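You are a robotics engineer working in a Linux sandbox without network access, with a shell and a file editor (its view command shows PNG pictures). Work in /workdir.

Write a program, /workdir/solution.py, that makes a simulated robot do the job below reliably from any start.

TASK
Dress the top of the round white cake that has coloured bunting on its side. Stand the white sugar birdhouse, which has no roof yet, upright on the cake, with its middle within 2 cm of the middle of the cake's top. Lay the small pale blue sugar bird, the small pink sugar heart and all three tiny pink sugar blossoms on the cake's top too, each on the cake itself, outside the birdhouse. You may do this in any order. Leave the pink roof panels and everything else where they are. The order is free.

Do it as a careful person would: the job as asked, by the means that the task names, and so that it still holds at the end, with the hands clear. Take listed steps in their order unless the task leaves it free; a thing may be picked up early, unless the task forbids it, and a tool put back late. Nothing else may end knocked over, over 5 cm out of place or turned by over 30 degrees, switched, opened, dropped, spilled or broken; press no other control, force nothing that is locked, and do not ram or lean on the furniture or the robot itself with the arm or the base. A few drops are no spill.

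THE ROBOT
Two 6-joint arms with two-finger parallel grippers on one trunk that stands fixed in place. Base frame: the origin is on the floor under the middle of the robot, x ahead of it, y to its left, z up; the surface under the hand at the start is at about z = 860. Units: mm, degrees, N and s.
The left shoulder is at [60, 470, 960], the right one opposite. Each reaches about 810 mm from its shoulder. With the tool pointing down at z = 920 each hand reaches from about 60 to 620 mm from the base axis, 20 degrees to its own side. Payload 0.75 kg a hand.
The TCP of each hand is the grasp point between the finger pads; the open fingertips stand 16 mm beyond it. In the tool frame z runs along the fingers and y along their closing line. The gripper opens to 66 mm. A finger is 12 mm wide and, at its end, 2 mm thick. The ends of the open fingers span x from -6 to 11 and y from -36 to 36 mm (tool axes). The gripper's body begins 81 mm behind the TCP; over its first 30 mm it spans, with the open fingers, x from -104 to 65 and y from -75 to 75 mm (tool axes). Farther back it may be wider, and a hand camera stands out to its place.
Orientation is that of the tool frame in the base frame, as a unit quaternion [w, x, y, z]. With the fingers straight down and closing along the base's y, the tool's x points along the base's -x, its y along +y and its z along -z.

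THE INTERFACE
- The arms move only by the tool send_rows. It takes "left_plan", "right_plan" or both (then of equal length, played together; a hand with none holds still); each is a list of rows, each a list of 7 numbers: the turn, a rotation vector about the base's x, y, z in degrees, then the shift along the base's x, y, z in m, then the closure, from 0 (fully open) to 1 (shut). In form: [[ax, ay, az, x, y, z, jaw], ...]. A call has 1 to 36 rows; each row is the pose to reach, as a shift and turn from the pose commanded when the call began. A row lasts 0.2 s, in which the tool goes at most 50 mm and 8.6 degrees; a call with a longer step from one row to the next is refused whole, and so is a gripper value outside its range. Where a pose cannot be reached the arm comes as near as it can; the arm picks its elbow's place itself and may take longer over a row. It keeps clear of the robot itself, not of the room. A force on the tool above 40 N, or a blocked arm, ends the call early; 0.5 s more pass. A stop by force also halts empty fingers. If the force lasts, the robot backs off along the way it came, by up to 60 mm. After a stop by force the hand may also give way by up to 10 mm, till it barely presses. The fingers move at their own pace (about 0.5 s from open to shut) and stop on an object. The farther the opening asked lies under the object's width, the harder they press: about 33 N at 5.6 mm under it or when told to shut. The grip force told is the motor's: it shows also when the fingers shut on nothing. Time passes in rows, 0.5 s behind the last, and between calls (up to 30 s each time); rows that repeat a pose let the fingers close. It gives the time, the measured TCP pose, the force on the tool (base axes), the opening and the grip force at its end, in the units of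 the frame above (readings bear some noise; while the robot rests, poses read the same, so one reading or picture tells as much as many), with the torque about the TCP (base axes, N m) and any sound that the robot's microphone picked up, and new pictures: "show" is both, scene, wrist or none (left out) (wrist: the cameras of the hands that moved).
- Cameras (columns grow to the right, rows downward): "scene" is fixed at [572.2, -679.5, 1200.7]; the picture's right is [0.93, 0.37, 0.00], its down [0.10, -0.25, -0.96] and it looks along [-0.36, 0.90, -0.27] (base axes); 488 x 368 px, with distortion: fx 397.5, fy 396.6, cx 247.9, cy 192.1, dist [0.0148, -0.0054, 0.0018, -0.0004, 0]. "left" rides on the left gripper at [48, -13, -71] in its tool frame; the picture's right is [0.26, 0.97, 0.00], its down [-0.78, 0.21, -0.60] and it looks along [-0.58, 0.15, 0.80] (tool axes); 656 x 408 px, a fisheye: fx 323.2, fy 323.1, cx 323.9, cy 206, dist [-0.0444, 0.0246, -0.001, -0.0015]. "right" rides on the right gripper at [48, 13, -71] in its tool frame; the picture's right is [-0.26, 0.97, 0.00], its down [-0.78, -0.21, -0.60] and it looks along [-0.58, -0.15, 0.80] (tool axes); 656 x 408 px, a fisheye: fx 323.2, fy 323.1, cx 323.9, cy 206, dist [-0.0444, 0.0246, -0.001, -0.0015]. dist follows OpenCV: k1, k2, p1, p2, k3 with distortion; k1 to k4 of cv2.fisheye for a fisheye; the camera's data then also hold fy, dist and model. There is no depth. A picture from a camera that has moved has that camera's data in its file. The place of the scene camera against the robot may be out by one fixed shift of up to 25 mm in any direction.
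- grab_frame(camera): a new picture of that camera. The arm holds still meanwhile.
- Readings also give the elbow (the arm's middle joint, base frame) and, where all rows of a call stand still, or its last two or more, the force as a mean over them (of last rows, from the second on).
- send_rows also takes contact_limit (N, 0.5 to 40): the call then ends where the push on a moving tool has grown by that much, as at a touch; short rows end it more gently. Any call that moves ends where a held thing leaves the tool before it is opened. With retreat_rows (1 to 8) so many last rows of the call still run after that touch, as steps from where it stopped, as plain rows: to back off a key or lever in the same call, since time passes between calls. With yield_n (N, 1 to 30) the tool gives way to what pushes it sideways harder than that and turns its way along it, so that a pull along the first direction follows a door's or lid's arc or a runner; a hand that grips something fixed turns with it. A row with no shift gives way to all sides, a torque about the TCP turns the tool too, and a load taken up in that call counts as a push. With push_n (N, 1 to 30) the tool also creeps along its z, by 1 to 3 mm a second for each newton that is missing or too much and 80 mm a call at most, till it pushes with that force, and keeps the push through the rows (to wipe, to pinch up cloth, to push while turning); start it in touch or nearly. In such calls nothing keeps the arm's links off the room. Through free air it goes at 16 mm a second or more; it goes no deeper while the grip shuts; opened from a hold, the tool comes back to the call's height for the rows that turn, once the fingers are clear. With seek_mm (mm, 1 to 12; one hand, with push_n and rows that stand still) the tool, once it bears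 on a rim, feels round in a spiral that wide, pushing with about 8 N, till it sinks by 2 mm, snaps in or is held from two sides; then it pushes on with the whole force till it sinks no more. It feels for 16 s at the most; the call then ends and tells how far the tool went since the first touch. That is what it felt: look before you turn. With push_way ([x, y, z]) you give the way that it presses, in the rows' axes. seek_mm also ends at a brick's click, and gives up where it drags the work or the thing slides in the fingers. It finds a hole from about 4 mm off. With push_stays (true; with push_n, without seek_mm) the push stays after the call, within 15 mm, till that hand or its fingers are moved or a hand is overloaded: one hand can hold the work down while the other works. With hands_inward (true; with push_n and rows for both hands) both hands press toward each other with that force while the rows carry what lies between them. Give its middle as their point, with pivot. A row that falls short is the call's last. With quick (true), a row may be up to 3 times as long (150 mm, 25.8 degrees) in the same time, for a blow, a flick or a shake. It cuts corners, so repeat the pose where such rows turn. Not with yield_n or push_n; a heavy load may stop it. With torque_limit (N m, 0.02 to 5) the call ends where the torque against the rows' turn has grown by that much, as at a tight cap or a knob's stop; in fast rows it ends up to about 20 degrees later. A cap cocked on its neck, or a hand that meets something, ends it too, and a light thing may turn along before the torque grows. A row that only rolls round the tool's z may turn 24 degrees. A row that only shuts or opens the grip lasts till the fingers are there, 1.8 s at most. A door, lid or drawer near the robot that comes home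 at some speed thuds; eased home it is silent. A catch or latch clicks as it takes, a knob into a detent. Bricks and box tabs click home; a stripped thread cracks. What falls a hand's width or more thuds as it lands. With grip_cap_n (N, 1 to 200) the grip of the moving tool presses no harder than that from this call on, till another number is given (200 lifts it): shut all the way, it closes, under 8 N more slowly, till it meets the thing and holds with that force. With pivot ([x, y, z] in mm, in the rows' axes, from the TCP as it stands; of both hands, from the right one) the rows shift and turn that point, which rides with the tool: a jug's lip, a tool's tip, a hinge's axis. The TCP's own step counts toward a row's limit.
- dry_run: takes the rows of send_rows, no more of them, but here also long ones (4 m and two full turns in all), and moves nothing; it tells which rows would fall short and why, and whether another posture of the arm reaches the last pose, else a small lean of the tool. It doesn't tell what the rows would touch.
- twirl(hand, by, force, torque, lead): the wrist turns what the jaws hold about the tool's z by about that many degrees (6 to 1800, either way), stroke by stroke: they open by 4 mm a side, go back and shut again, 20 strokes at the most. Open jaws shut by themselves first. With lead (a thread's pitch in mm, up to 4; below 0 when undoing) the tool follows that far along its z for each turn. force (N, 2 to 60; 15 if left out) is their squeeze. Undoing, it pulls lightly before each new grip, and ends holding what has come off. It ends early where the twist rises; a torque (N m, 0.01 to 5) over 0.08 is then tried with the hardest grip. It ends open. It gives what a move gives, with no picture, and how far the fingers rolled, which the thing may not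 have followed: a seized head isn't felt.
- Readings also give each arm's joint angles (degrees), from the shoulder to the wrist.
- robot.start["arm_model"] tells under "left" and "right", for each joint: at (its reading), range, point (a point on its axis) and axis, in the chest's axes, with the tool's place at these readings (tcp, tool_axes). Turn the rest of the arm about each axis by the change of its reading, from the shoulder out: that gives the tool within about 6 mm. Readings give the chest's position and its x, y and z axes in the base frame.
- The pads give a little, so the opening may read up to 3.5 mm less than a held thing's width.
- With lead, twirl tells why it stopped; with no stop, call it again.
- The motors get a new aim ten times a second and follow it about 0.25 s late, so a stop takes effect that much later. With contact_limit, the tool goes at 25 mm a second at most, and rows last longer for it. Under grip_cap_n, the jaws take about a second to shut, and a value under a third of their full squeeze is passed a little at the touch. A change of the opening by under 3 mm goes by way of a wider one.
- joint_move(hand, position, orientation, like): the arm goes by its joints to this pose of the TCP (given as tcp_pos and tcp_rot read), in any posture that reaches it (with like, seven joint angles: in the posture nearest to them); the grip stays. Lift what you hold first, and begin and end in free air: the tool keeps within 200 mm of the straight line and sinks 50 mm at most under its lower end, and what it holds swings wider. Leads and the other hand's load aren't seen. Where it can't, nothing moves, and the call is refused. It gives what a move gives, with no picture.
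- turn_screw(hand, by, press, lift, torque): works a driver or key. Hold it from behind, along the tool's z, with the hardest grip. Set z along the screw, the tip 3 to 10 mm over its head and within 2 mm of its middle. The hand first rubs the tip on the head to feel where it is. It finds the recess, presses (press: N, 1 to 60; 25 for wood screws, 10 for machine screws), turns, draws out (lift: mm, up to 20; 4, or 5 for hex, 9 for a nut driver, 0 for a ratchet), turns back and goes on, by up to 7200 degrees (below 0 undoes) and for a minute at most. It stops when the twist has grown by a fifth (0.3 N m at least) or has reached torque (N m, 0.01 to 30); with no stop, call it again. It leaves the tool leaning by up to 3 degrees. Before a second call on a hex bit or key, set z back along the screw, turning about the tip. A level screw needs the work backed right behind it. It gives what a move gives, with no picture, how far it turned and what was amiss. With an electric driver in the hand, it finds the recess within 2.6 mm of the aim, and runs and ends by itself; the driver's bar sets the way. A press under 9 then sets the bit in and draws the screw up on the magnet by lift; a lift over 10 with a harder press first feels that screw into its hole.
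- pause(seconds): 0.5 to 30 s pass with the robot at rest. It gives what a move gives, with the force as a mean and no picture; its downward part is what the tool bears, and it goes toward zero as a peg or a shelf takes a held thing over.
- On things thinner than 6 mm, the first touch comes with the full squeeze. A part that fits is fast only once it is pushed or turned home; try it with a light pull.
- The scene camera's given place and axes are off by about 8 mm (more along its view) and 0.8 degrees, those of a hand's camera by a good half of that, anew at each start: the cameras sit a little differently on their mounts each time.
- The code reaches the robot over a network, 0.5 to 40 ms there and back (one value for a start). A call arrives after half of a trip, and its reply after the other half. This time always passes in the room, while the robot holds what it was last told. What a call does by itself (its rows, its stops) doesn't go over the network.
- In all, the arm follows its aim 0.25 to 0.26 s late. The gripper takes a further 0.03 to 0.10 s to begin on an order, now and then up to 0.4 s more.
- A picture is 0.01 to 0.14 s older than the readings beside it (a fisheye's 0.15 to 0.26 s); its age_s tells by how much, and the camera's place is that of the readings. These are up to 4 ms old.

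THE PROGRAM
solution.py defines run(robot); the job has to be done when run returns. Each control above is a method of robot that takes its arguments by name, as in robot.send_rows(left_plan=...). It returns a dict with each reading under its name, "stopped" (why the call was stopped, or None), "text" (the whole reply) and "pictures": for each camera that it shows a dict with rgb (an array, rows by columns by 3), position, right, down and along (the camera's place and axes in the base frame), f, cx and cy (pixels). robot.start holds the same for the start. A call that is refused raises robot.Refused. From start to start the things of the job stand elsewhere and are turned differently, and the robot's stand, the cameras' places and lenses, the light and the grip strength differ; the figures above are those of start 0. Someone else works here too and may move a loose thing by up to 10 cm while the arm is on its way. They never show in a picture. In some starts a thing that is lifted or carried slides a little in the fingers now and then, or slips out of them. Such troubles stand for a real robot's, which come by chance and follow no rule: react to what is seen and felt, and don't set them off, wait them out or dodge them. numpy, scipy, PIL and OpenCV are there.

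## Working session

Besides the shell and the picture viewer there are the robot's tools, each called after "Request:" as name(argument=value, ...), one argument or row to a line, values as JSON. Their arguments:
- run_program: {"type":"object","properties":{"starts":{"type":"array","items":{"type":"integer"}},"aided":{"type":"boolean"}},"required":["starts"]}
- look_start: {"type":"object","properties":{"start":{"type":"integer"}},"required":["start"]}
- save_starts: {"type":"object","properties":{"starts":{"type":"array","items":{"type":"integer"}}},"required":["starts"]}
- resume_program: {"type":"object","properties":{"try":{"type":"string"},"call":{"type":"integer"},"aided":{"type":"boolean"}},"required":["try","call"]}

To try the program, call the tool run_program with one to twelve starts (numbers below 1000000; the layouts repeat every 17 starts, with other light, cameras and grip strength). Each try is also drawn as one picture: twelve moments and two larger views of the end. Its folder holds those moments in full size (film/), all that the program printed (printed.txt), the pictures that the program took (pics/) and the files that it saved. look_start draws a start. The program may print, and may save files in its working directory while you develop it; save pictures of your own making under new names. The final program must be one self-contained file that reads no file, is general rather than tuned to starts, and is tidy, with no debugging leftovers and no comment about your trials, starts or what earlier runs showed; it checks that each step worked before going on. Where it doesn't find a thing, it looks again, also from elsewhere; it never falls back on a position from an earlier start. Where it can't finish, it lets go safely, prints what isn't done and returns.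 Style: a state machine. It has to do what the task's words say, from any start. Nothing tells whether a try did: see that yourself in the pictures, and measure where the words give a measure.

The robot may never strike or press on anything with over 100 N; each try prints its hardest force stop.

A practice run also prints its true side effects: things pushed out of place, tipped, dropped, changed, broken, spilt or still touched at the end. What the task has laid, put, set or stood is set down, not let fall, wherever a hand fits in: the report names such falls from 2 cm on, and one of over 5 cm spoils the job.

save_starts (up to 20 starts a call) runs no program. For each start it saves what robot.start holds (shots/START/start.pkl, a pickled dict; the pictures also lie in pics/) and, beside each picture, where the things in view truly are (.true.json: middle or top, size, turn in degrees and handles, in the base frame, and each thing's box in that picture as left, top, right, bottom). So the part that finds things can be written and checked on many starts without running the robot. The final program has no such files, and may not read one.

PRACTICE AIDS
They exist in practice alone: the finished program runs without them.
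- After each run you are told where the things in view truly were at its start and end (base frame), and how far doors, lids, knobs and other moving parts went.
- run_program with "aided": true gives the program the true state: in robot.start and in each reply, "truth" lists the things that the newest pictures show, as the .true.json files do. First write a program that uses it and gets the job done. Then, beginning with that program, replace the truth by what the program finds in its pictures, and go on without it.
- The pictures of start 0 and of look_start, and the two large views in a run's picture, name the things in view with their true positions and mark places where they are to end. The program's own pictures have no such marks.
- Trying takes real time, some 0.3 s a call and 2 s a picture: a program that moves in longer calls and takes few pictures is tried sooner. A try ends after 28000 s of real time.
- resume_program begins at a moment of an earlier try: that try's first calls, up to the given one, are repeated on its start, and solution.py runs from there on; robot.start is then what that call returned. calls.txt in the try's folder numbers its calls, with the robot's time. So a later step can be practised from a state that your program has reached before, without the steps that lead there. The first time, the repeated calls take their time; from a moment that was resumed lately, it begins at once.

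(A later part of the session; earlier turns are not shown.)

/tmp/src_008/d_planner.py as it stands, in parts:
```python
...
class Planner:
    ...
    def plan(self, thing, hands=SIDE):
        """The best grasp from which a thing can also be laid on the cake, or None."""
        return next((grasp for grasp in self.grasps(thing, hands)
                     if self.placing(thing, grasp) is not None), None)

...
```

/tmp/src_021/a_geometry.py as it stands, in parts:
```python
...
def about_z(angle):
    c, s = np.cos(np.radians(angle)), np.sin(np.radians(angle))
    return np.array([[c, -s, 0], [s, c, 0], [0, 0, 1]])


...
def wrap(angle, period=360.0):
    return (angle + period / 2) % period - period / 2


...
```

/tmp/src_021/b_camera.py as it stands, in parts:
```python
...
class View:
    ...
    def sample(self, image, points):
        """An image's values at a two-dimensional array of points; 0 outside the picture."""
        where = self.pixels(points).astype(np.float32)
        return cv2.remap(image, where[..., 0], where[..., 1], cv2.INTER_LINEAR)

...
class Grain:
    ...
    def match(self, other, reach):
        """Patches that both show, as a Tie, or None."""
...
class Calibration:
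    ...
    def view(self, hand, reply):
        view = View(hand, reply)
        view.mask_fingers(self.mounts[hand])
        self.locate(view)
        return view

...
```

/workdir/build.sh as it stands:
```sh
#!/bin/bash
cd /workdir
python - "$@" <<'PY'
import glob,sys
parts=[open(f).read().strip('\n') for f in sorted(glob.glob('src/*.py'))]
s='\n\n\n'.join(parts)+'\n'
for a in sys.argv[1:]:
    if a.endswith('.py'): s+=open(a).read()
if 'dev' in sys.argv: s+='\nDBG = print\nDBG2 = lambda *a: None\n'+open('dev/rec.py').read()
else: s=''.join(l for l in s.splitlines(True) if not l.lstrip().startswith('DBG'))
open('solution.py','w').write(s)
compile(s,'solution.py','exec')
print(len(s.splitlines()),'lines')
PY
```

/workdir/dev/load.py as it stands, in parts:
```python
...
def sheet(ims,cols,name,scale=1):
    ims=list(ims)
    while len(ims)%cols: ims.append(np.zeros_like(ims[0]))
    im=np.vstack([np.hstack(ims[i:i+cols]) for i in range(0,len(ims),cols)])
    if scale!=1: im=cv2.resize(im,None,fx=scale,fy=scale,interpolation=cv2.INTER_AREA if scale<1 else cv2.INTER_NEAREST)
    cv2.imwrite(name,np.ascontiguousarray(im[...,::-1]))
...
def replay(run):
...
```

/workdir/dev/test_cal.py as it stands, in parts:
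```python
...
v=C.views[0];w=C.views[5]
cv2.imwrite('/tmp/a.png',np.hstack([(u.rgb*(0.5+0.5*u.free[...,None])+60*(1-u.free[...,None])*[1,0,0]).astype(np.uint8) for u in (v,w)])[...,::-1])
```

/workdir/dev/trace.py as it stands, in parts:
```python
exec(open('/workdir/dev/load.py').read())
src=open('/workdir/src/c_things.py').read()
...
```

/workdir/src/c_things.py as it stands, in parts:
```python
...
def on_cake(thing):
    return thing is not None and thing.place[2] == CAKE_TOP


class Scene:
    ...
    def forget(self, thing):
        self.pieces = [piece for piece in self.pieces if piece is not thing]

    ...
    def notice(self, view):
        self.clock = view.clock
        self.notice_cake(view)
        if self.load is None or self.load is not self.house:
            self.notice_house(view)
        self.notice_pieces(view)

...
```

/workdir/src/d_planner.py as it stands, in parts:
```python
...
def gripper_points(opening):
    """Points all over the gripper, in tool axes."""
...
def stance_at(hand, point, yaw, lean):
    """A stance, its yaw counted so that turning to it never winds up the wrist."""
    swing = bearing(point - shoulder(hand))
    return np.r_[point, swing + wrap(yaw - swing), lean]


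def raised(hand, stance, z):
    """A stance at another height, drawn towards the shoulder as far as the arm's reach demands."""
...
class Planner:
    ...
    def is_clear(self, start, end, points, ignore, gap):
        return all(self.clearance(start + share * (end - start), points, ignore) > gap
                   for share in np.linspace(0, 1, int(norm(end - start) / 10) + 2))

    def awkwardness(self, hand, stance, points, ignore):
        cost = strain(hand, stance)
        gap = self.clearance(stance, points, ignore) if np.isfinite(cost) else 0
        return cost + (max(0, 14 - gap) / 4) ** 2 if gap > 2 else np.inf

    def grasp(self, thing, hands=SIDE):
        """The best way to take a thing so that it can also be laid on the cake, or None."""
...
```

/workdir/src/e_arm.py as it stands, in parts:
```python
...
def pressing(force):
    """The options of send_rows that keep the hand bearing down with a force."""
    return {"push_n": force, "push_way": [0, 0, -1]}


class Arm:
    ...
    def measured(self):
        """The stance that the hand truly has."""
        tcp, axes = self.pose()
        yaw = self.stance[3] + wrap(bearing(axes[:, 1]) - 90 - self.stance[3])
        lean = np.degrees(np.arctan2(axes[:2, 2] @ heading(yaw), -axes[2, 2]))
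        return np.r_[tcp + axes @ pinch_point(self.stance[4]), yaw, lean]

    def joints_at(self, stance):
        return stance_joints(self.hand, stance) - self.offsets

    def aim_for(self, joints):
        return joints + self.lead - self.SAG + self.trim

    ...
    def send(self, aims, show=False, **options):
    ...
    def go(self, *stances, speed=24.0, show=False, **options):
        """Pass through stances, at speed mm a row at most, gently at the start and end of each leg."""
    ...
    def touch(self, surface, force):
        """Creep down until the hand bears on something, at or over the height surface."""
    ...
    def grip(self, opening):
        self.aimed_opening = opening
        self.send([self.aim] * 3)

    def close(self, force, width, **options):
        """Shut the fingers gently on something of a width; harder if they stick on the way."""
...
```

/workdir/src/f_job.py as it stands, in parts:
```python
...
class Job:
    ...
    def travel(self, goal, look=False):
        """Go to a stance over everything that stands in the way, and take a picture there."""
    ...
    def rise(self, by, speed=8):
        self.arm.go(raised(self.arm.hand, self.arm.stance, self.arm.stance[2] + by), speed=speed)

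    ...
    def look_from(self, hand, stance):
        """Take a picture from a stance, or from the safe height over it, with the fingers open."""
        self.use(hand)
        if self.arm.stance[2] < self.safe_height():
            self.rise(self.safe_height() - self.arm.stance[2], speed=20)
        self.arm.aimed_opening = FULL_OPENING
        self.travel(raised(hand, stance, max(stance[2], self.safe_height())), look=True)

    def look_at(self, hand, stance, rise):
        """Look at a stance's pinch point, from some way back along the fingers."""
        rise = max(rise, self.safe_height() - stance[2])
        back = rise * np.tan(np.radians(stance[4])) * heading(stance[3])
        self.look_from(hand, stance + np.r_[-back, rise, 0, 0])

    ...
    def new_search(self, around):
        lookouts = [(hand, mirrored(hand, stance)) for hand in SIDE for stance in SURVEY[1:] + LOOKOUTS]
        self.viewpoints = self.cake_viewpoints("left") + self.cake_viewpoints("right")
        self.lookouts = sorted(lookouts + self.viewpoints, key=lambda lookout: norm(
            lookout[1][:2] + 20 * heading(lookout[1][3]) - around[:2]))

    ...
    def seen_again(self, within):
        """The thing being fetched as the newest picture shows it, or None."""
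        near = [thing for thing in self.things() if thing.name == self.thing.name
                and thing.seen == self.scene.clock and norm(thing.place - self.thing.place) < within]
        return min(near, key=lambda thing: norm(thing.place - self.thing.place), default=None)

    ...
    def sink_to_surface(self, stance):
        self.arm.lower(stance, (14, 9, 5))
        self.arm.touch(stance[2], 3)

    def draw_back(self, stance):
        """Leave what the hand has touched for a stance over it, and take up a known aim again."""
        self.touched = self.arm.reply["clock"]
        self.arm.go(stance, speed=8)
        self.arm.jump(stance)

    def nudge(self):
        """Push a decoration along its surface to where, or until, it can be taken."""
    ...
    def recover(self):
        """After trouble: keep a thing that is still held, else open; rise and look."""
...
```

```bash
cd /workdir; cat /tmp/w1.py; cat /tmp/d1.py; cat dev/exp_heart.py; cat dev/rec.py; sed -n 1,60p runs/024_start14/log.txt | cut -c1-200
```

```text
import glob,re,sys,collections
rows=[]
for f in sorted(glob.glob('/workdir/runs/*/log.txt')):
    run=f.split('/')[-2]
    if int(run[:3])<int(sys.argv[1]): continue
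    name=None
    for l in open(f):
        if l.startswith('take ') : 
            name=l.split()[1]; st=re.findall(r'-?\d+\.?\d*',l); cl=[]
        elif l.startswith('   close') and name: cl.append(l.split()[1:3])
        elif l.startswith('   width') and name:
            p=l.split(); rows.append((run,name,st[-1],float(p[1]),float(p[2]),cl)); name=None
for n in ('bird','heart','blossom'):
    R=[r for r in rows if r[1]==n]
    print(n,len(R))
    for r in R:
        if len(r[5])>2 or r[3]<{'bird':15,'heart':11,'blossom':7.5}[n]: print('  ',r[0],r[2],r[3],r[4],' '.join('/'.join(c) for c in r[5]))
import glob,re,ast,numpy as np
n=0;carr=0;tries=0;slip=0
for f in sorted(glob.glob('/workdir/runs/*/log.txt')):
    run=f.split('/')[-2]
    T=open(f).read()
    if 'ROW' in T or '\ntake ' not in T: continue
    tries+=1;L=T.split('\n');had=0
    for i,l in enumerate(L):
        if re.match(r'^(take|carry|lower): .*(left the)',l):
            m=re.match(r'recover (\w+) \[(.*)\]',L[i+1])
            if not m: continue
            name,p=m[1],np.array(m[2].split(),float)
            before=next((x for x in L[i::-1] if x.startswith('   pieces')),None)
            if before is None: continue
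            known=ast.literal_eval(before[10:before.index(' house')])
            after=None
            for x in L[i:]:
                if x.startswith('   pieces'):
                    P=[q for q in ast.literal_eval(x[10:x.index(' house')]) if q[0]==name and all(np.linalg.norm(np.subtract(q[1],k[1]))>8 for k in known if k[0]==name)]
                    if P: after=P[0];break
            n+=1;had=1
            print(run,l.split(':')[0],name,p[:3],after and (after[1],after[2:],int(np.linalg.norm(p[:2]-after[1][:2]))))
    slip+=had
print(n,'drops in',slip,'of',tries)


def tip_of(piece):
    g = np.mgrid[-12:12:0.25, -12:12:0.25].reshape(2, -1).T
    hull = piece.outline.astype(np.float32)
    pts = g[[cv2.pointPolygonTest(hull, (float(a), float(b)), False) > 0 for a, b in g]]
    z = (pts - pts.mean(0)) @ [1, 1j]
    minor = np.angle((z ** 2).sum(), deg=True) / 2 + 90
    third = np.angle((z ** 3).sum(), deg=True) / 3
    return min((third + k * 120 for k in range(3)), key=lambda a: abs(wrap(a - minor, 180)))


class Job(Job):
    def choose(self):
        if getattr(self, "busy", False):
            return None
        self.busy = True
        scene, planner = self.scene, self.planner
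        rng = np.random.default_rng(int(abs(self.robot.start["left_tcp_pos"][0] * 100 + self.robot.start["right_tcp_pos"][1] * 7)))
        thing, done, searches = None, 0, 0
        while done < 55 and searches < 30:
            try:
                if thing is None:
                    hearts = [p for p in scene.pieces if p.name == "heart" and not on_cake(p)]
                    options = [(p, g) for p in hearts for g in [planner.grasp(p)] if g]
                    searches += 1
                    if not options and hearts and planner.nudge(hearts[0]):
                        self.thing, self.plan = hearts[0], planner.nudge(hearts[0])
                        state = self.approach
                        while state in (self.approach, self.align, self.nudge):
                            state = state()
                        continue
                    if not options:
                        if not self.lookouts: break
                        self.look_from(*self.lookouts.pop(0)); continue
                    self.thing, self.plan = min(options, key=lambda o: o[1].stance[4])
                    self.look_at(self.plan.hand, self.plan.stance, 60)
                    thing = self.seen_again(30)
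                    if thing is None:
                        scene.forget(self.thing); continue
                    base = self.plan.stance.copy()
                    self.arm.grip(30)
                    self.travel(raised(self.arm.hand, base, 882), look=True)
                    self.thing = thing; thing = self.seen_again(14)
                    if thing is None or not thing.flat:
                        thing = None; continue
                arm, points = self.arm, gripper_points(30)
                for _ in range(300):
                    lean, yaw = rng.choice([0, 8, 15, 21, 21, 26, 26, 31]), arm.stance[3] + rng.uniform(-70, 70)
                    yaw += wrap(tip_of(thing) - yaw, 45) if _ < 30 else 0
                    st = stance_at(arm.hand, thing.place, yaw, lean)
                    if planner.awkwardness(arm.hand, st, points, thing) < 5 and planner.is_clear(arm.stance, st + [0, 0, 22, 0, 0], points, thing, 5): break
                else:
                    scene.forget(thing); thing = None; continue
                self.thing = thing
                arm.go(raised(arm.hand, st, 882), speed=10, show=True)
                scene.notice(self.calibration.view(arm.hand, arm.reply))
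                thing = self.seen_again(14)
                if thing is None or not thing.flat:
                    thing = None; continue
                self.thing = thing
                cap, fwd, press = rng.choice([4, 6]), rng.uniform(-2, 4.5), rng.choice([0, 1])
                tip = tip_of(thing)
                st[3] += wrap(tip + rng.uniform(-12, 12) - st[3], 45)
                local = thing.outline @ about_z(st[3])[:2, :2]
                width = np.ptp(local[:, 1])
                st[:3] = thing.place + about_z(st[3]) @ [fwd, local[:, 1].min() + width / 2, 0]
                arm.grip(width + 14)
                self.sink_to_surface(st)
                m0 = arm.measured()
                off = about_z(m0[3]).T @ (m0[:3] - thing.place)
                rel = wrap(tip - m0[3])
                t0 = arm.reply["clock"]
                if press:
                    arm.close(float(cap), width, **pressing(1))
                else:
                    arm.lead[:] = 0
                    arm.aim = arm.aim_for(arm.joints_at(arm.stance))
                    arm.close(float(cap), width)
                m1, w = arm.measured(), arm.opening
                ok = 11 < w < width + 1.5
                t1 = arm.reply["clock"] - t0
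                arm.grip(width + 10)
                self.draw_back(raised(arm.hand, arm.stance, 882))
                arm.grip(30)
                arm.send([arm.aim] * 2, show=True)
                scene.notice(self.calibration.view(arm.hand, arm.reply))
                new = self.seen_again(40)
                after = (wrap(tip_of(new) - m0[3]), *(about_z(m0[3]).T @ (new.place - thing.place))[:2], new.flat) if new else (np.nan,) * 4
                print("ROW", arm.hand, lean, cap, press, *np.round([rel, *off, w, *(about_z(m0[3]).T @ (m1[:3] - m0[:3])), *after], 1), int(ok), round(t1, 1))
                done += 1
                thing = new if new and new.flat else None
                if thing is None:
                    self.new_search(arm.stance)
                    self.look_at(arm.hand, arm.stance, 50)
            except Interrupted as trouble:
                print("trouble", trouble)
                self.recover(); thing = None
        return self.finish


import pickle as _pk, sys as _sys
class _Rec:
    def __init__(s, r): s._r = r; s.start = r.start; s.Refused = r.Refused; s.log = [('start', {}, r.start)]; s.pics = 0
    def __getattr__(s, n):
        def f(**k):
            o = getattr(s._r, n)(**k); s.log.append((n, k, o))
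            if o.get('pictures'): print(f'   [pic {s.pics} call {len(s.log)-1} t {o["clock"]}]'); s.pics += 1
            return o
        return f
_run = run
def run(robot):
    np.set_printoptions(precision=2, suppress=True, linewidth=200)
    r = _Rec(robot); out = _sys.stdout; _sys.stdout = open('log.txt', 'w')
    try: _run(r)
    finally:
        _sys.stdout.close(); _sys.stdout = out
        _pk.dump(r.log, open('log.pkl', 'wb'))
        print(open('log.txt').read().splitlines()[-1])
survey None None
   [pic 0 call 3 t 6.4]
   [pic 1 call 4 t 11.4]
   [pic 2 call 5 t 15.0]
   [pic 3 call 7 t 24.1]
   [pic 4 call 8 t 28.4]
   [pic 5 call 10 t 35.2]
   [pic 6 call 11 t 40.1]
   [pic 7 call 12 t 43.7]
   [pic 8 call 14 t 52.8]
   [pic 9 call 15 t 57.2]
agreement [np.int64(457), np.int64(397)] {'left': array([ 0.21, -0.34,  0.33, -2.77, -2.54, -3.78]), 'right': array([-1.49, -0.67,  0.9 ,  2.1 ,  0.12, -1.88])}
   house fit [ 132.17 -195.09    0.  ] 0 0 0.0
   house fit [ 132.17 -195.09    0.  ] 0 0 0.0
   house fit [ 131.75 -195.53    0.  ] -1 116 0.84
   house fit [ 131.75 -195.53    0.  ] -1 0 0.0
   house fit [ 131.56 -195.59    0.  ] -1 1 0.0
   house fit [ 133.84 -195.33    0.  ] 1 53 0.8
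   house fit [ 132.27 -194.52    0.  ] -1 116 0.9
   house fit [ 131.9  -195.57    0.  ] 0 50 0.81
   house fit [ 132.67 -195.19    0.  ] 0 116 0.91
   house fit [ 132.67 -195.19    0.  ] 0 0 0.0
choose None None
   pieces [('blossom', [295.0, 282.0, 860.0], 1), ('bird', [507.0, 84.0, 860.0], 1), ('heart', [521.0, 201.0, 860.0], 1), ('blossom', [462.0, -322.0, 860.0], 1), ('blossom', [393.0, -111.0, 860.0], 1)
approach bird None
   [pic 10 call 19 t 93.4]
   house fit [ 132.7  -195.25    0.  ] -1 116 0.78
align bird [ 499.  122.  977. -100.   15.]
   [pic 11 call 22 t 100.5]
   house fit [ 132.97 -199.14    0.  ] 1 87 0.64
   moved [ 0.23 -0.79  0.  ] [ 507.11   81.97  860.   -100.88   15.  ] Grasp  gap 44.5
take bird [ 507.   83.  882. -100.   15.]
   lower 14 [-1.47 -0.73 -1.24] 5.9
   lower 9 [-1.12 -1.11 -1.44] 5.4
   lower 5 [-1.69 -0.36 -1.97] 5.9
   touch 3 0.2 [-1.09 -0.71 -1.97] 13.0 104.8
   touch 2 0.2 [-0.99 -0.81 -1.97] 4.0 105.7
   close 16.7 6.5 [-0.36 -0.8  -1.86] 4.0 110.0
   close 16.7 6.1 [-0.46 -0.9  -1.86] 6.4 110.9
   width 16.7 18.8 [-0.46 -0.9   0.28]
take: stopped in row 4 (left hand): the held thing left the tool; the commanded pose is now the measured one
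recover bird [ 506.   83.  869. -101.   15.]
   [pic 12 call 34 t 120.1]
   house fit [ 132.32 -193.89    0.  ] 0 116 0.83
choose bird [ 472.  127. 1027. -101.   15.]
   pieces [('blossom', [295.0, 282.0, 860.0], 1), ('heart', [521.0, 201.0, 860.0], 1), ('blossom', [462.0, -322.0, 860.0], 1), ('blossom', [393.0, -111.0, 860.0], 1), ('bird', [505.0, 85.0, 860.0], 1)
approach bird [ 472.  127. 1027. -101.   15.]
   [pic 13 call 35 t 123.2]
   house fit [ 132.83 -194.67    0.  ] -1 116 0.81
align bird [ 500.  122.  977. -100.   15.]
   [pic 14 call 38 t 131.9]
   house fit [ 132.65 -197.62    0.  ] 1 88 0.62
   moved [ 0.35 -0.64  0.  ] [ 504.93   83.03  860.   -101.75   15.  ] Grasp  gap 44.6
take bird [ 505.   84.  882. -101.   15.]
   lower 14 [-1.8  -0.99 -1.78] 6.7
   lower 9 [-1.7  -0.84 -2.59] 5.4
   lower 5 [-1.56 -0.82 -0.1 ] 5.2
   touch 3 0.0 [-0.59 -0.92 -0.1 ] 11.6 136.1
   touch 2 0.0 [-0.5  -1.05 -0.1 ] 4.1 137.0
   close 16.4 4.2 [-0.09 -0.93 -0.01] 3.5 142.8
```

```bash
cd /workdir; cat > /tmp/b1.py <<'E'
import glob,re,sys,collections
rows=[]
for f in sorted(glob.glob('/workdir/runs/*/log.txt')):
    run=f.split('/')[-2]
    if int(run[:3])<int(sys.argv[1]): continue
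    T=open(f).read()
    if 'ROW' in T: continue
    L=T.split('\n');cur=None
    for l in L:
        if l.startswith('take '):
            name=l.split()[1]; st=re.findall(r'-?\d+\.?\d*',l); cur=dict(run=run,name=name,lean=float(st[-1]),yaw=float(st[-2]),out='?',cl=[]); rows.append(cur)
        elif cur is None: continue
        elif l.startswith('   close'): cur['cl'].append(l.split()[1:3])
        elif l.startswith('   width'): cur['w']=float(l.split()[1]); cur['off']=l[l.index('['):]
        elif l.startswith('   lay'): cur['wl']=l.split()[-1]
        elif l.startswith('EXP'): cur['out']='exp'; cur=None
        elif re.match(r'^(take|carry|lower): ',l): cur['out']=l.split(':')[0]+(' miss' if 'missed' in l else ' drop'); cur=None
        elif l.startswith('let_go'): cur['out']='ok'; cur=None
for n in ('bird','heart','blossom'):
    R=[r for r in rows if r['name']==n]
    C=collections.defaultdict(collections.Counter)
    for r in R: C[r['lean']][r['out']]+=1
    print(n); [print('  ',k,dict(C[k])) for k in sorted(C)]
for r in rows:
    if r['name']=='bird': print(r['run'],r['lean'],r['yaw'],r.get('w'),r.get('wl'),r['cl'][-1:],r['out'])
E
python /tmp/b1.py 20
```

```text
bird
   0.0 {'ok': 17, 'exp': 4}
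   8.0 {'ok': 8, 'exp': 1}
   15.0 {'ok': 3, 'carry drop': 4, 'take drop': 3, 'exp': 2}
   21.0 {'ok': 4, 'carry drop': 1}
   26.0 {'take drop': 1, 'exp': 1}
   31.0 {'ok': 1}
   38.0 {'ok': 1}
heart
   0.0 {'ok': 6, 'exp': 7}
   8.0 {'ok': 12, 'lower drop': 1}
   15.0 {'ok': 6, 'take miss': 1, 'carry drop': 1}
   21.0 {'ok': 8, 'take miss': 4, 'take drop': 1, 'exp': 1, 'carry drop': 1}
   26.0 {'take miss': 1, 'take drop': 1, 'ok': 1}
   38.0 {'take drop': 1}
blossom
   0.0 {'ok': 30, 'exp': 6}
   8.0 {'ok': 43, 'carry drop': 1, 'exp': 4}
   15.0 {'ok': 27, 'take miss': 1, 'exp': 4}
   21.0 {'ok': 10, 'exp': 2}
   26.0 {'exp': 2, 'ok': 4}
   31.0 {'ok': 2, 'exp': 2, 'take miss': 1}
   38.0 {'exp': 1, 'take miss': 1}
020_start0 8.0 -106.0 17.2 17.2 [['17.2', '5.4']] ok
020_start13 0.0 -58.0 17.2 17.1 [['17.2', '6.6']] ok
020_start14 21.0 -98.0 16.8 16.8 [['16.8', '3.9']] ok
020_start3 0.0 25.0 17.0 17.0 [['17.0', '5.3']] ok
020_start5 21.0 -16.0 16.7 16.6 [['16.7', '4.2']] ok
020_start9 8.0 42.0 17.0 17.0 [['17.0', '3.9']] ok
021_start19 0.0 -36.0 17.1 17.1 [['17.1', '4.8']] ok
021_start20 0.0 24.0 17.4 17.4 [['17.4', '5.1']] ok
021_start26 8.0 42.0 17.1 17.1 [['17.1', '4.5']] ok
021_start29 0.0 -96.0 17.2 17.0 [['17.2', '5.0']] ok
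021_start30 0.0 -58.0 18.1 17.7 [['18.1', '3.2']] ok
021_start31 21.0 -90.0 16.5 None [['16.5', '5.0']] carry drop
021_start32 31.0 -171.0 16.4 16.4 [['16.4', '6.1']] ok
021_start47 0.0 -58.0 16.9 16.9 [['16.9', '6.0']] ok
021_start52 15.0 4.0 16.5 16.6 [['16.5', '3.9']] ok
021_start58 15.0 -74.0 17.0 None [['17.0', '3.1']] carry drop
021_start58 26.0 -100.0 16.6 None [['16.6', '3.6']] take drop
021_start58 8.0 -106.0 16.8 16.8 [['16.8', '5.1']] ok
021_start61 0.0 20.0 17.1 17.1 [['17.1', '4.0']] ok
021_start75 15.0 -73.0 16.7 16.6 [['16.7', '5.3']] ok
023_start19 0.0 -40.0 16.9 17.0 [['16.9', '7.0']] ok
023_start19 8.0 63.0 16.8 16.8 [['16.8', '6.2']] ok
023_start21 15.0 -172.0 16.9 16.9 [['16.9', '3.3']] ok
023_start22 0.0 -20.0 17.3 17.4 [['17.3', '5.1']] ok
023_start26 8.0 44.0 16.5 16.5 [['16.5', '6.4']] ok
023_start28 0.0 27.0 17.4 17.0 [['17.4', '3.8']] ok
023_start29 0.0 -105.0 17.7 16.9 [['17.7', '3.8']] ok
023_start31 15.0 -101.0 16.5 None [['16.5', '5.5']] carry drop
023_start33 0.0 -61.0 17.0 17.0 [['17.0', '7.5']] ok
023_start34 0.0 59.0 17.2 17.3 [['17.2', '5.0']] ok
023_start36 0.0 -39.0 16.9 17.1 [['16.9', '5.3']] ok
023_start37 0.0 21.0 17.2 17.2 [['17.2', '4.7']] ok
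023_start38 15.0 -173.0 17.2 None [['17.2', '4.9']] carry drop
023_start38 8.0 -87.0 16.9 16.9 [['16.9', '5.5']] ok
024_start0 0.0 59.0 17.0 None [['17.0', '6.6']] exp
024_start0 8.0 -134.0 16.8 16.8 [['16.8', '6.6']] ok
024_start1 0.0 14.0 17.3 None [['17.3', '4.8']] exp
024_start14 15.0 -100.0 16.7 None [['16.7', '6.1']] take drop
024_start14 15.0 -101.0 16.4 None [['16.4', '4.5']] take drop
024_start14 15.0 -99.0 17.0 None [['17.0', '4.4']] take drop
024_start14 15.0 -102.0 16.4 None [['16.4', '8.4']] exp
024_start14 38.0 -88.0 16.7 16.3 [['16.7', '3.7']] ok
024_start15 26.0 -165.0 17.9 None [['17.9', '4.1']] exp
024_start2 0.0 -40.0 17.0 None [['17.0', '5.7']] exp
024_start2 15.0 -125.0 16.8 None [['16.8', '5.3']] carry drop
024_start2 0.0 -108.0 17.0 16.9 [['17.0', '7.1']] ok
024_start3 0.0 22.0 17.1 None [['17.1', '4.7']] exp
024_start3 21.0 -106.0 16.3 16.3 [['16.3', '5.2']] ok
024_start7 15.0 -70.0 17.0 None [['17.0', '5.3']] exp
024_start7 21.0 5.0 16.4 16.4 [['16.4', '6.2']] ok
024_start9 8.0 45.0 16.6 None [['16.6', '8.4']] exp
```

```bash
cd /workdir; cat > /tmp/b2.py <<'E'
exec(open('/workdir/dev/load.py').read())
import re
ims=[]
for run in sys.argv[1:]:
    L,V,C=replay(run)
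    T=open(f'runs/{run}/log.txt').read().split('\n')
    pic=None
    for i,l in enumerate(T):
        m=re.match(r'   \[pic (\d+)',l)
        if m: pic=int(m[1])
        if l.startswith('   moved'): mv=l
        if l.startswith('take bird'):
            st=np.array(re.findall(r'-?\d+\.?\d*',mv.split('] [')[1].split(']')[0]),float)
            out=next(x for x in T[i+1:] if re.match(r'^(take|carry|lower): |^let_go|^EXP',x))
            u,v=np.meshgrid(np.arange(22,-22,-0.2),np.arange(22,-22,-0.2),indexing='ij')
            g=(np.stack([u,v,0*u+3],-1)@about_z(st[3]).T+st[:3]).astype(np.float32)
            im=V[pic].sample(V[pic].rgb,g)
            cv2.line(im,(0,110),(220,110),(255,0,0),1)
            cv2.putText(im,f'{run[1:3]}_{run[9:]} L{st[4]:.0f} {out[:5]}',(3,15),0,0.55,(0,0,0),2)
            ims.append(im)
sheet(ims,7,'/tmp/a.png')
E
python /tmp/b2.py 020_start14 020_start5 021_start31 021_start32 021_start52 021_start58 021_start75 023_start21 023_start31 023_start38 024_start14 024_start2 024_start3 024_start7
```

```text
(no output)
```

View /tmp/a.png

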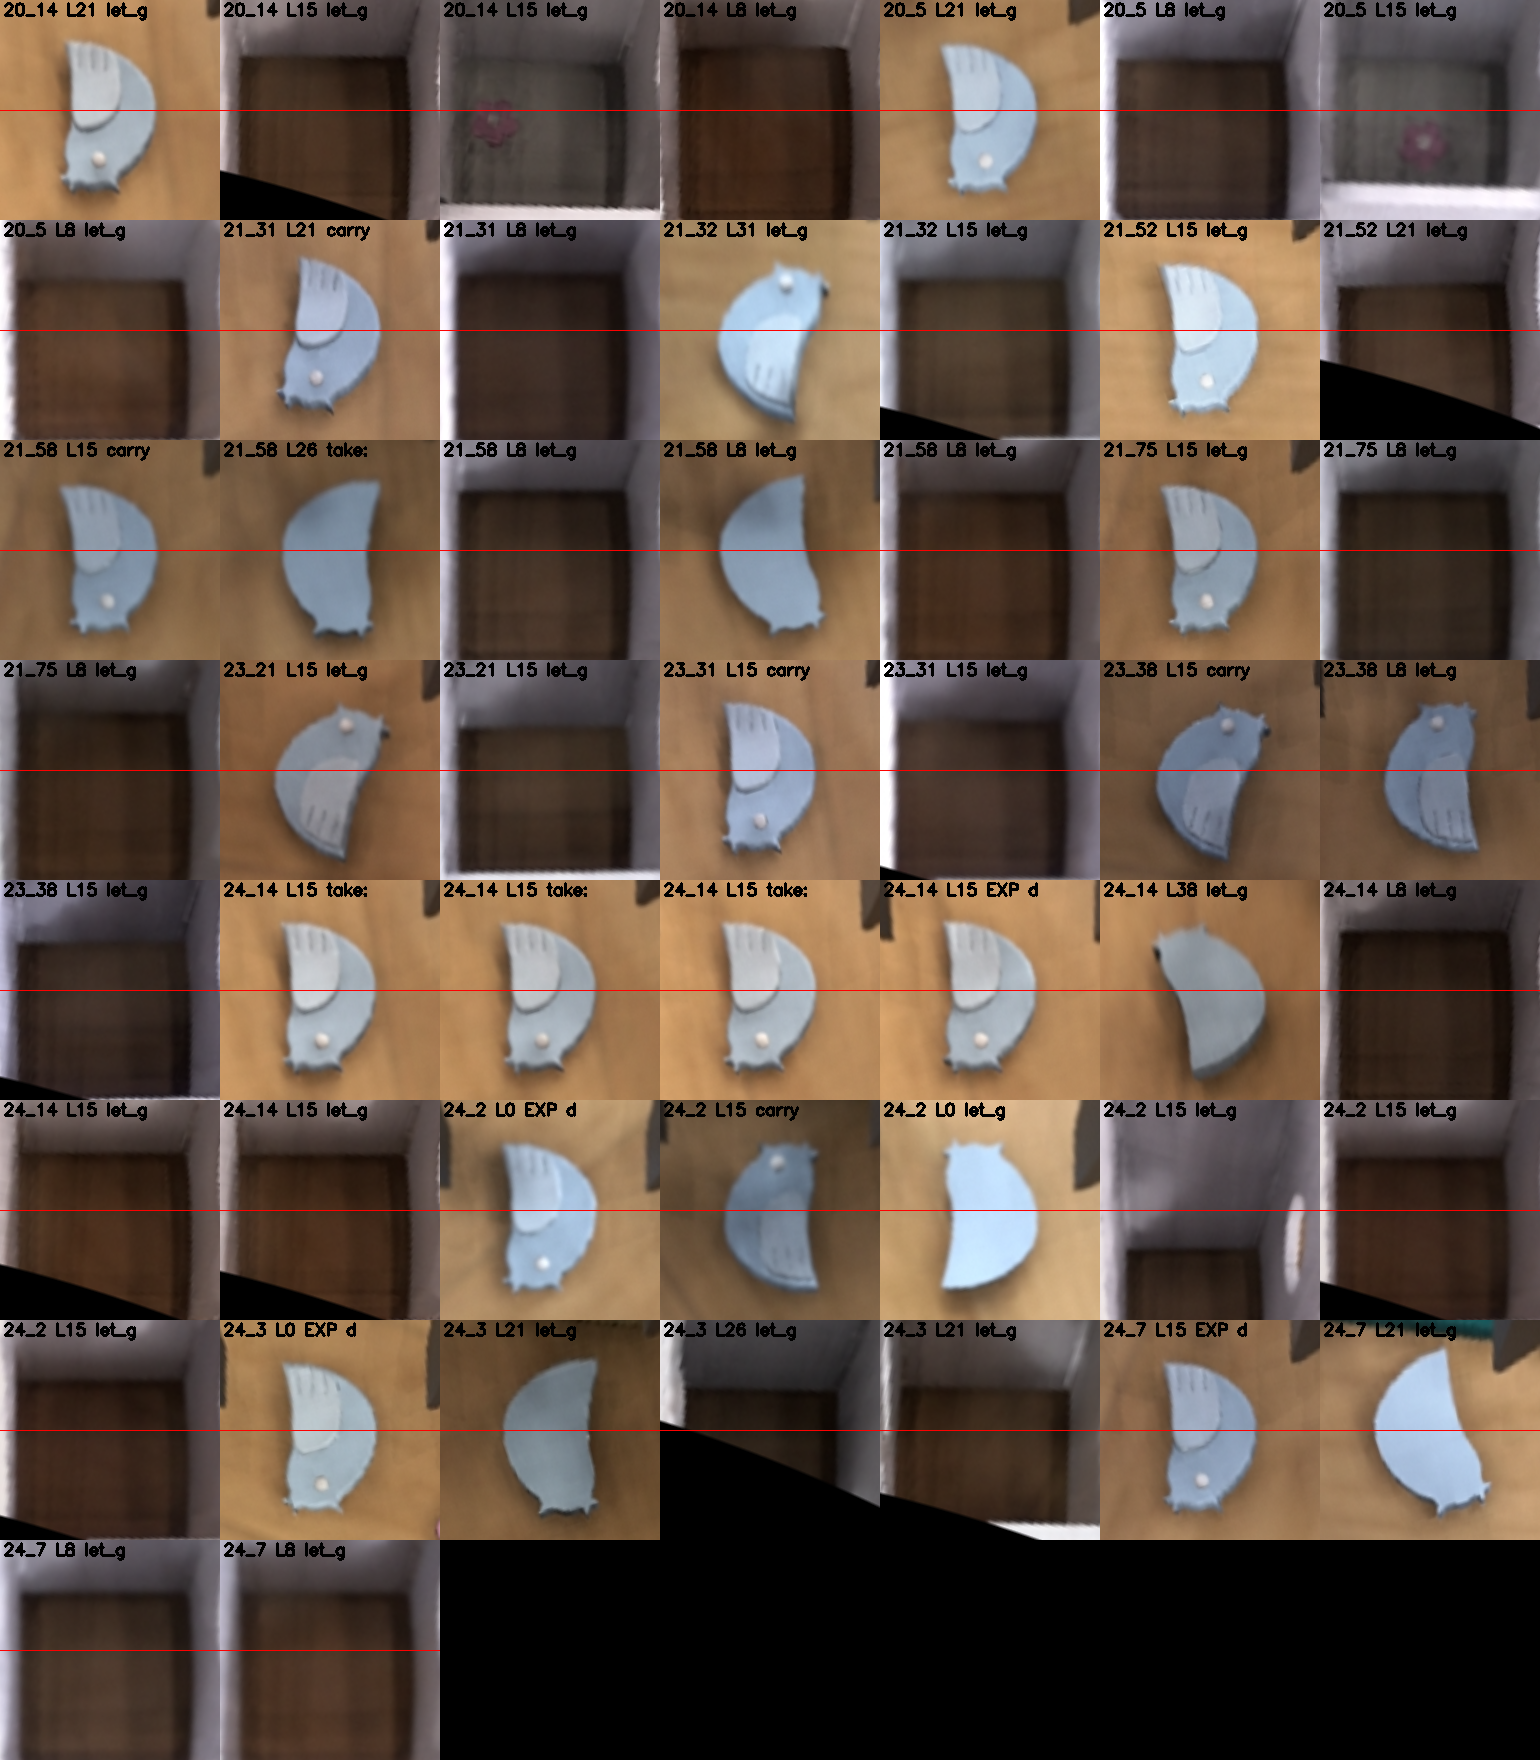

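```bash
cd /workdir; cat > dev/exp_bird.py <<'E'


_yaw_of = yaw_of
class _Yaw(float): pass
def yaw_of(name, points):
    y = _Yaw(_yaw_of(name, points)); y.points = points
    return y


class Job(Job):
    def choose(self):
        if getattr(self, "busy", False):
            return None
        self.busy = True
        scene, planner = self.scene, self.planner
        rng = np.random.default_rng(int(abs(self.robot.start["left_tcp_pos"][0] * 100 + self.robot.start["right_tcp_pos"][1] * 7)))
        thing, done, searches = None, 0, 0
        while done < 45 and searches < 30:
            try:
                if thing is None:
                    hearts = [p for p in scene.pieces if p.name == "bird" and not on_cake(p)]
                    options = [(p, g) for p in hearts for g in [planner.grasp(p)] if g]
                    searches += 1
                    if not options and hearts and planner.nudge(hearts[0]):
                        self.thing, self.plan = hearts[0], planner.nudge(hearts[0])
                        state = self.approach
                        while state in (self.approach, self.align, self.nudge):
                            state = state()
                        continue
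                    if not options:
                        if not self.lookouts: break
                        self.look_from(*self.lookouts.pop(0)); continue
                    self.thing, self.plan = min(options, key=lambda o: o[1].stance[4])
                    self.look_at(self.plan.hand, self.plan.stance, 60)
                    thing = self.seen_again(30)
                    if thing is None:
                        scene.forget(self.thing); continue
                    base = self.plan.stance.copy(); home = base[:2].copy()
                    self.arm.grip(34)
                    self.travel(raised(self.arm.hand, base, 882), look=True)
                    self.thing = thing; thing = self.seen_again(14)
                    if thing is None or not thing.flat:
                        thing = None; continue
                arm, points = self.arm, gripper_points(34)
                for _ in range(300):
                    lean = rng.choice([8, 15, 15, 15, 21, 21, 26])
                    yaw = arm.stance[3] + wrap(thing.yaw - arm.stance[3], 180)
                    st = stance_at(arm.hand, thing.place, yaw, lean)
                    if planner.awkwardness(arm.hand, st, points, thing) < 8 and planner.is_clear(arm.stance, st + [0, 0, 22, 0, 0], points, thing, 5): break
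                else:
                    scene.forget(thing); thing = None; continue
                self.thing = thing
                arm.go(raised(arm.hand, st, 882), speed=10, show=True)
                scene.notice(self.calibration.view(arm.hand, arm.reply))
                thing = self.seen_again(14)
                if thing is None or not thing.flat:
                    thing = None; continue
                self.thing = thing
                cap, fwd, press = rng.choice([3, 6, 6, 12]), rng.uniform(-4, 5), rng.choice([0, 1, 1, 3])
                st[3] += wrap(thing.yaw + rng.uniform(-10, 10) - st[3], 180)
                local = thing.outline @ about_z(st[3])[:2, :2]
                width = np.ptp(local[:, 1])
                st[:3] = thing.place + about_z(st[3]) @ [fwd, local[:, 1].min() + width / 2, 0]
                arm.grip(width + 14)
                self.sink_to_surface(st)
                m0 = arm.measured()
                off = about_z(m0[3]).T @ (m0[:3] - thing.place)
                rel = wrap(thing.yaw - m0[3], 180)
                P = thing.yaw.points @ about_z(thing.yaw + 180 * round((m0[3] - thing.yaw) / 180))[:2, :2]
                mom = [np.mean(P[:, 0] ** 3), np.mean(P[:, 0] ** 2 * P[:, 1]), np.mean(P[:, 0] * P[:, 1] ** 2)]
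                if press:
                    arm.close(float(cap), width, **pressing(int(press)))
                else:
                    arm.lead[:] = 0
                    arm.aim = arm.aim_for(arm.joints_at(arm.stance))
                    arm.close(float(cap), width)
                m1, w, stage, t0 = arm.measured(), arm.opening, 0, arm.reply["clock"]
                down = arm.stance.copy()
                w2 = 0
                try:
                    if 15 < w < width + 1.5:
                        stage = 1
                        self.rise(15, speed=6)
                        if arm.opening > 12:
                            stage = 2
                            up = arm.stance.copy()
                            arm.go(up + [0, 0, 12, 8, 0], up + [0, 0, 0, -8, 0], up + [0, 0, 12, 8, 0], up + [0, 0, 0, -8, 0], up + [0, 0, 12, 0, 0], up, speed=18, show=True)
                            w2 = arm.opening
                            if w2 > 12:
                                stage = 3
                                down[:2] += np.clip(home - down[:2], -4, 4)
                                arm.go(down + [0, 0, 4, 0, 0], speed=6)
                                arm.touch(860, 3)
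                except Interrupted as trouble:
                    print("trouble", trouble)
                t1 = arm.reply["clock"] - t0
                arm.grip(width + 10)
                self.draw_back(raised(arm.hand, arm.stance, 882))
                arm.grip(34)
                arm.send([arm.aim] * 2, show=True)
                scene.notice(self.calibration.view(arm.hand, arm.reply))
                new = self.seen_again(40)
                after = (wrap(new.yaw - m0[3], 180), *(about_z(m0[3]).T @ (new.place - thing.place))[:2], new.flat) if new else (np.nan,) * 4
                print("ROW", arm.hand, lean, cap, press, *np.round([rel, *off, *mom, w, w2, *(about_z(m0[3]).T @ (m1[:3] - m0[:3])), *after], 1), stage, round(t1, 1))
                done += 1
                thing = new if new and new.flat else None
                if thing is None:
                    self.new_search(arm.stance)
                    self.look_at(arm.hand, arm.stance, 50)
            except Interrupted as trouble:
                print("trouble", trouble)
                self.recover(); thing = None
        return self.finish
E
./build.sh dev dev/exp_bird.py
```

```text
1876 lines
```

Request:
run_program(
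  starts=[14,31,0,3,2,5],
)

```text
start 14: the program ran to its end; ended at 760 s after 331 calls; force stops 0; side effects: none; picture: runs/025_start14/film.png
truly, at the start (base frame, mm): sugar bird middle [507.0, 89.0, 862.0], turned -56.0 degrees; display cake top top [340.0, 0.0, 960.0], turned -90.0 degrees; sugar blossom middle [290.0, 287.0, 862.0], turned -159.0 degrees; sugar heart middle [518.0, 207.0, 861.0], turned 90.0 degrees; sugar birdhouse middle [475.0, -194.0, 905.0], turned 0.0 degrees; display cake middle [340.0, 0.0, 910.0], turned -90.0 degrees; kitchen scale tare button middle [524.0, 680.0, 879.0], slid to -0.0 (shut 0.0, open 2.0); dried paste offcut middle [541.0, 624.0, 862.0], turned -55.0 degrees; gum paste ball middle [600.0, 530.0, 884.0]; kitchen scale middle [610.0, 735.0, 869.0], turned -90.0 degrees
truly, at the end (base frame, mm): sugar bird middle [474.0, 56.0, 862.0], turned -82.0 degrees; display cake top top [340.0, 0.0, 960.0], turned -90.0 degrees; sugar blossom middle [290.0, 287.0, 862.0], turned -159.0 degrees; sugar heart middle [518.0, 207.0, 861.0], turned 90.0 degrees; sugar birdhouse middle [475.0, -194.0, 905.0], turned 0.0 degrees
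truly, parts that move: kitchen scale tare button slides from 0 (shut) to 2 (open) mm: -0 at the start, -0 to -0 on the way, -0 at the end; plunger button slides from 0 (shut) to 5 (open) mm: -0 at the start, -0 to -0 on the way, -0 at the end; turntable plate turns from 0 (shut) to 360 (open) degrees: -0 at the start, -0 to -0 on the way, -0 at the end
Not done, or not seen done: bird, heart, blossom, blossom, blossom, birdhouse

start 31: the program ran to its end; ended at 972 s after 470 calls; force stops 0; side effects: none; picture: runs/025_start31/film.png
truly, at the start (base frame, mm): sugar bird middle [507.0, 89.0, 862.0], turned -56.0 degrees; display cake top top [340.0, 0.0, 960.0], turned -90.0 degrees; sugar blossom middle [465.0, -317.0, 862.0], turned 156.0 degrees; sugar blossom middle [290.0, 287.0, 862.0], turned -159.0 degrees; sugar heart middle [518.0, 207.0, 861.0], turned 90.0 degrees; sugar birdhouse middle [475.0, -194.0, 905.0], turned 0.0 degrees; display cake middle [340.0, 0.0, 910.0], turned -90.0 degrees; kitchen scale tare button middle [524.0, 680.0, 879.0], slid to -0.0 (shut 0.0, open 2.0); dried paste offcut middle [541.0, 624.0, 862.0], turned -55.0 degrees; gum paste ball middle [600.0, 530.0, 884.0]; kitchen scale middle [610.0, 735.0, 869.0], turned -90.0 degrees
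truly, at the end (base frame, mm): sugar bird middle [506.0, 61.0, 862.0], turned -69.0 degrees; display cake top top [340.0, 0.0, 960.0], turned -90.0 degrees; sugar blossom middle [465.0, -317.0, 862.0], turned 156.0 degrees; sugar birdhouse middle [475.0, -194.0, 905.0], turned 0.0 degrees
truly, parts that move: kitchen scale tare button slides from 0 (shut) to 2 (open) mm: -0 at the start, -0 to -0 on the way, -0 at the end; plunger button slides from 0 (shut) to 5 (open) mm: -0 at the start, -0 to -0 on the way, -0 at the end; turntable plate turns from 0 (shut) to 360 (open) degrees: -0 at the start, -0 to -0 on the way, -0 at the end
Not done, or not seen done: bird, heart, blossom, blossom, blossom, birdhouse

start 0: the program ran to its end; ended at 1376 s after 879 calls; force stops 0; side effects: none; picture: runs/025_start0/film.png
truly, at the start (base frame, mm): sugar bird middle [503.0, 207.0, 862.0], turned 102.0 degrees; display cake top top [340.0, 0.0, 960.0], turned -90.0 degrees; sugar blossom middle [454.0, -238.0, 862.0], turned 72.0 degrees; sugar blossom middle [373.0, -131.0, 862.0], turned 65.0 degrees; sugar blossom middle [403.0, 236.0, 862.0], turned 31.0 degrees; sugar heart middle [427.0, 162.0, 861.0], turned -27.0 degrees; sugar birdhouse middle [329.0, -240.0, 905.0], turned 0.0 degrees; display cake middle [340.0, 0.0, 910.0], turned -90.0 degrees; kitchen scale tare button middle [524.0, 680.0, 879.0], slid to -0.0 (shut 0.0, open 2.0); dried paste offcut middle [541.0, 624.0, 862.0], turned -55.0 degrees; gum paste ball middle [600.0, 530.0, 884.0]; kitchen scale middle [610.0, 735.0, 869.0], turned -90.0 degrees
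truly, at the end (base frame, mm): sugar bird middle [502.0, 207.0, 862.0], turned 106.0 degrees; display cake top top [340.0, 0.0, 960.0], turned -90.0 degrees; sugar blossom middle [454.0, -238.0, 862.0], turned 72.0 degrees; sugar blossom middle [373.0, -131.0, 862.0], turned 65.0 degrees; sugar blossom middle [403.0, 236.0, 862.0], turned 31.0 degrees; sugar heart middle [427.0, 162.0, 861.0], turned -27.0 degrees; sugar birdhouse middle [329.0, -240.0, 905.0], turned 0.0 degrees
truly, parts that move: kitchen scale tare button slides from 0 (shut) to 2 (open) mm: -0 at the start, -0 to -0 on the way, -0 at the end; plunger button slides from 0 (shut) to 5 (open) mm: -0 at the start, -0 to -0 on the way, -0 at the end; turntable plate turns from 0 (shut) to 360 (open) degrees: -0 at the start, -0 to -0 on the way, -0 at the end
Not done, or not seen done: bird, heart, blossom, blossom, blossom, birdhouse

start 3: the program ran to its end; ended at 722 s after 273 calls; force stops 0; side effects: none; picture: runs/025_start3/film.png
truly, at the start (base frame, mm): sugar bird middle [465.0, 319.0, 862.0], turned 65.0 degrees; display cake top top [340.0, 50.0, 960.0], turned -90.0 degrees; sugar blossom middle [386.0, -229.0, 862.0], turned 106.0 degrees; sugar blossom middle [462.0, -161.0, 862.0], turned -64.0 degrees; sugar blossom middle [457.0, 284.0, 862.0], turned 14.0 degrees; sugar heart middle [346.0, 281.0, 861.0], turned -48.0 degrees; sugar birdhouse middle [374.0, -83.0, 905.0], turned 0.0 degrees; display cake middle [340.0, 50.0, 910.0], turned -90.0 degrees; drying pad middle [635.0, 245.0, 869.0], turned -94.0 degrees; sugar roof panel middle [642.0, -103.0, 877.0], turned -84.0 degrees
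truly, at the end (base frame, mm): sugar bird middle [465.0, 311.0, 873.0], turned 37.0 degrees; display cake top top [340.0, 50.0, 960.0], turned -90.0 degrees; sugar blossom middle [457.0, 284.0, 862.0], turned 14.0 degrees; sugar heart middle [346.0, 281.0, 861.0], turned -48.0 degrees; sugar birdhouse middle [374.0, -83.0, 905.0], turned 0.0 degrees
truly, parts that move: plunger button slides from 0 (shut) to 5 (open) mm: -0 at the start, -0 to -0 on the way, -0 at the end; turntable plate turns from 0 (shut) to 360 (open) degrees: -0 at the start, -0 to -0 on the way, -0 at the end; kitchen scale tare button slides from 0 (shut) to 2 (open) mm: -0 at the start, -0 to -0 on the way, -0 at the end
Not done, or not seen done: bird, heart, blossom, blossom, blossom, birdhouse

start 2: the program ran to its end; ended at 1128 s after 592 calls; force stops 0; side effects: none; picture: runs/025_start2/film.png
truly, at the start (base frame, mm): sugar bird middle [492.0, 254.0, 862.0], turned 4.0 degrees; display cake top top [340.0, 0.0, 960.0], turned -90.0 degrees; sugar blossom middle [428.0, -231.0, 862.0], turned -125.0 degrees; sugar blossom middle [255.0, -219.0, 862.0], turned 166.0 degrees; sugar blossom middle [345.0, 295.0, 862.0], turned 173.0 degrees; sugar heart middle [258.0, 172.0, 861.0], turned 99.0 degrees; sugar birdhouse middle [477.0, -70.0, 905.0], turned 0.0 degrees; display cake middle [340.0, 0.0, 910.0], turned -90.0 degrees; sugar perch middle [602.0, 245.0, 880.0], turned -90.0 degrees
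truly, at the end (base frame, mm): sugar bird middle [539.0, 267.0, 864.0], turned -111.0 degrees; display cake top top [340.0, 0.0, 960.0], turned -90.0 degrees; sugar blossom middle [255.0, -219.0, 862.0], turned 166.0 degrees; sugar blossom middle [345.0, 295.0, 862.0], turned 173.0 degrees; sugar heart middle [258.0, 172.0, 861.0], turned 99.0 degrees; sugar birdhouse middle [477.0, -70.0, 905.0], turned 0.0 degrees
truly, parts that move: plunger button slides from 0 (shut) to 5 (open) mm: -0 at the start, -0 to -0 on the way, -0 at the end; turntable plate turns from 0 (shut) to 360 (open) degrees: -0 at the start, -0 to -0 on the way, -0 at the end
Not done, or not seen done: bird, heart, blossom, blossom, blossom, birdhouse

start 5: the program ran to its end; ended at 1382 s after 870 calls; force stops 0; side effects: none; picture: runs/025_start5/film.png
truly, at the start (base frame, mm): sugar bird middle [441.0, 184.0, 862.0], turned 24.0 degrees; display cake top top [340.0, 0.0, 960.0], turned -90.0 degrees; sugar blossom middle [372.0, -265.0, 862.0], turned -46.0 degrees; sugar blossom middle [364.0, -200.0, 862.0], turned -43.0 degrees; sugar heart middle [384.0, 134.0, 861.0], turned -142.0 degrees; sugar birdhouse middle [401.0, -160.0, 905.0], turned 0.0 degrees; display cake middle [340.0, 0.0, 910.0], turned -90.0 degrees
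truly, at the end (base frame, mm): sugar bird middle [422.0, 159.0, 862.0], turned -73.0 degrees; display cake top top [340.0, 0.0, 960.0], turned -90.0 degrees; sugar blossom middle [372.0, -265.0, 862.0], turned -46.0 degrees; sugar blossom middle [364.0, -200.0, 862.0], turned -43.0 degrees; sugar blossom middle [494.0, 170.0, 862.0], turned -172.0 degrees; sugar heart middle [384.0, 134.0, 861.0], turned -142.0 degrees; sugar birdhouse middle [401.0, -160.0, 905.0], turned 0.0 degrees
truly, parts that move: plunger button slides from 0 (shut) to 5 (open) mm: -0 at the start, -0 to -0 on the way, -0 at the end; turntable plate turns from 0 (shut) to 360 (open) degrees: -0 at the start, -0 to -0 on the way, -0 at the end
Not done, or not seen done: bird, heart, blossom, blossom, blossom, birdhouse
```

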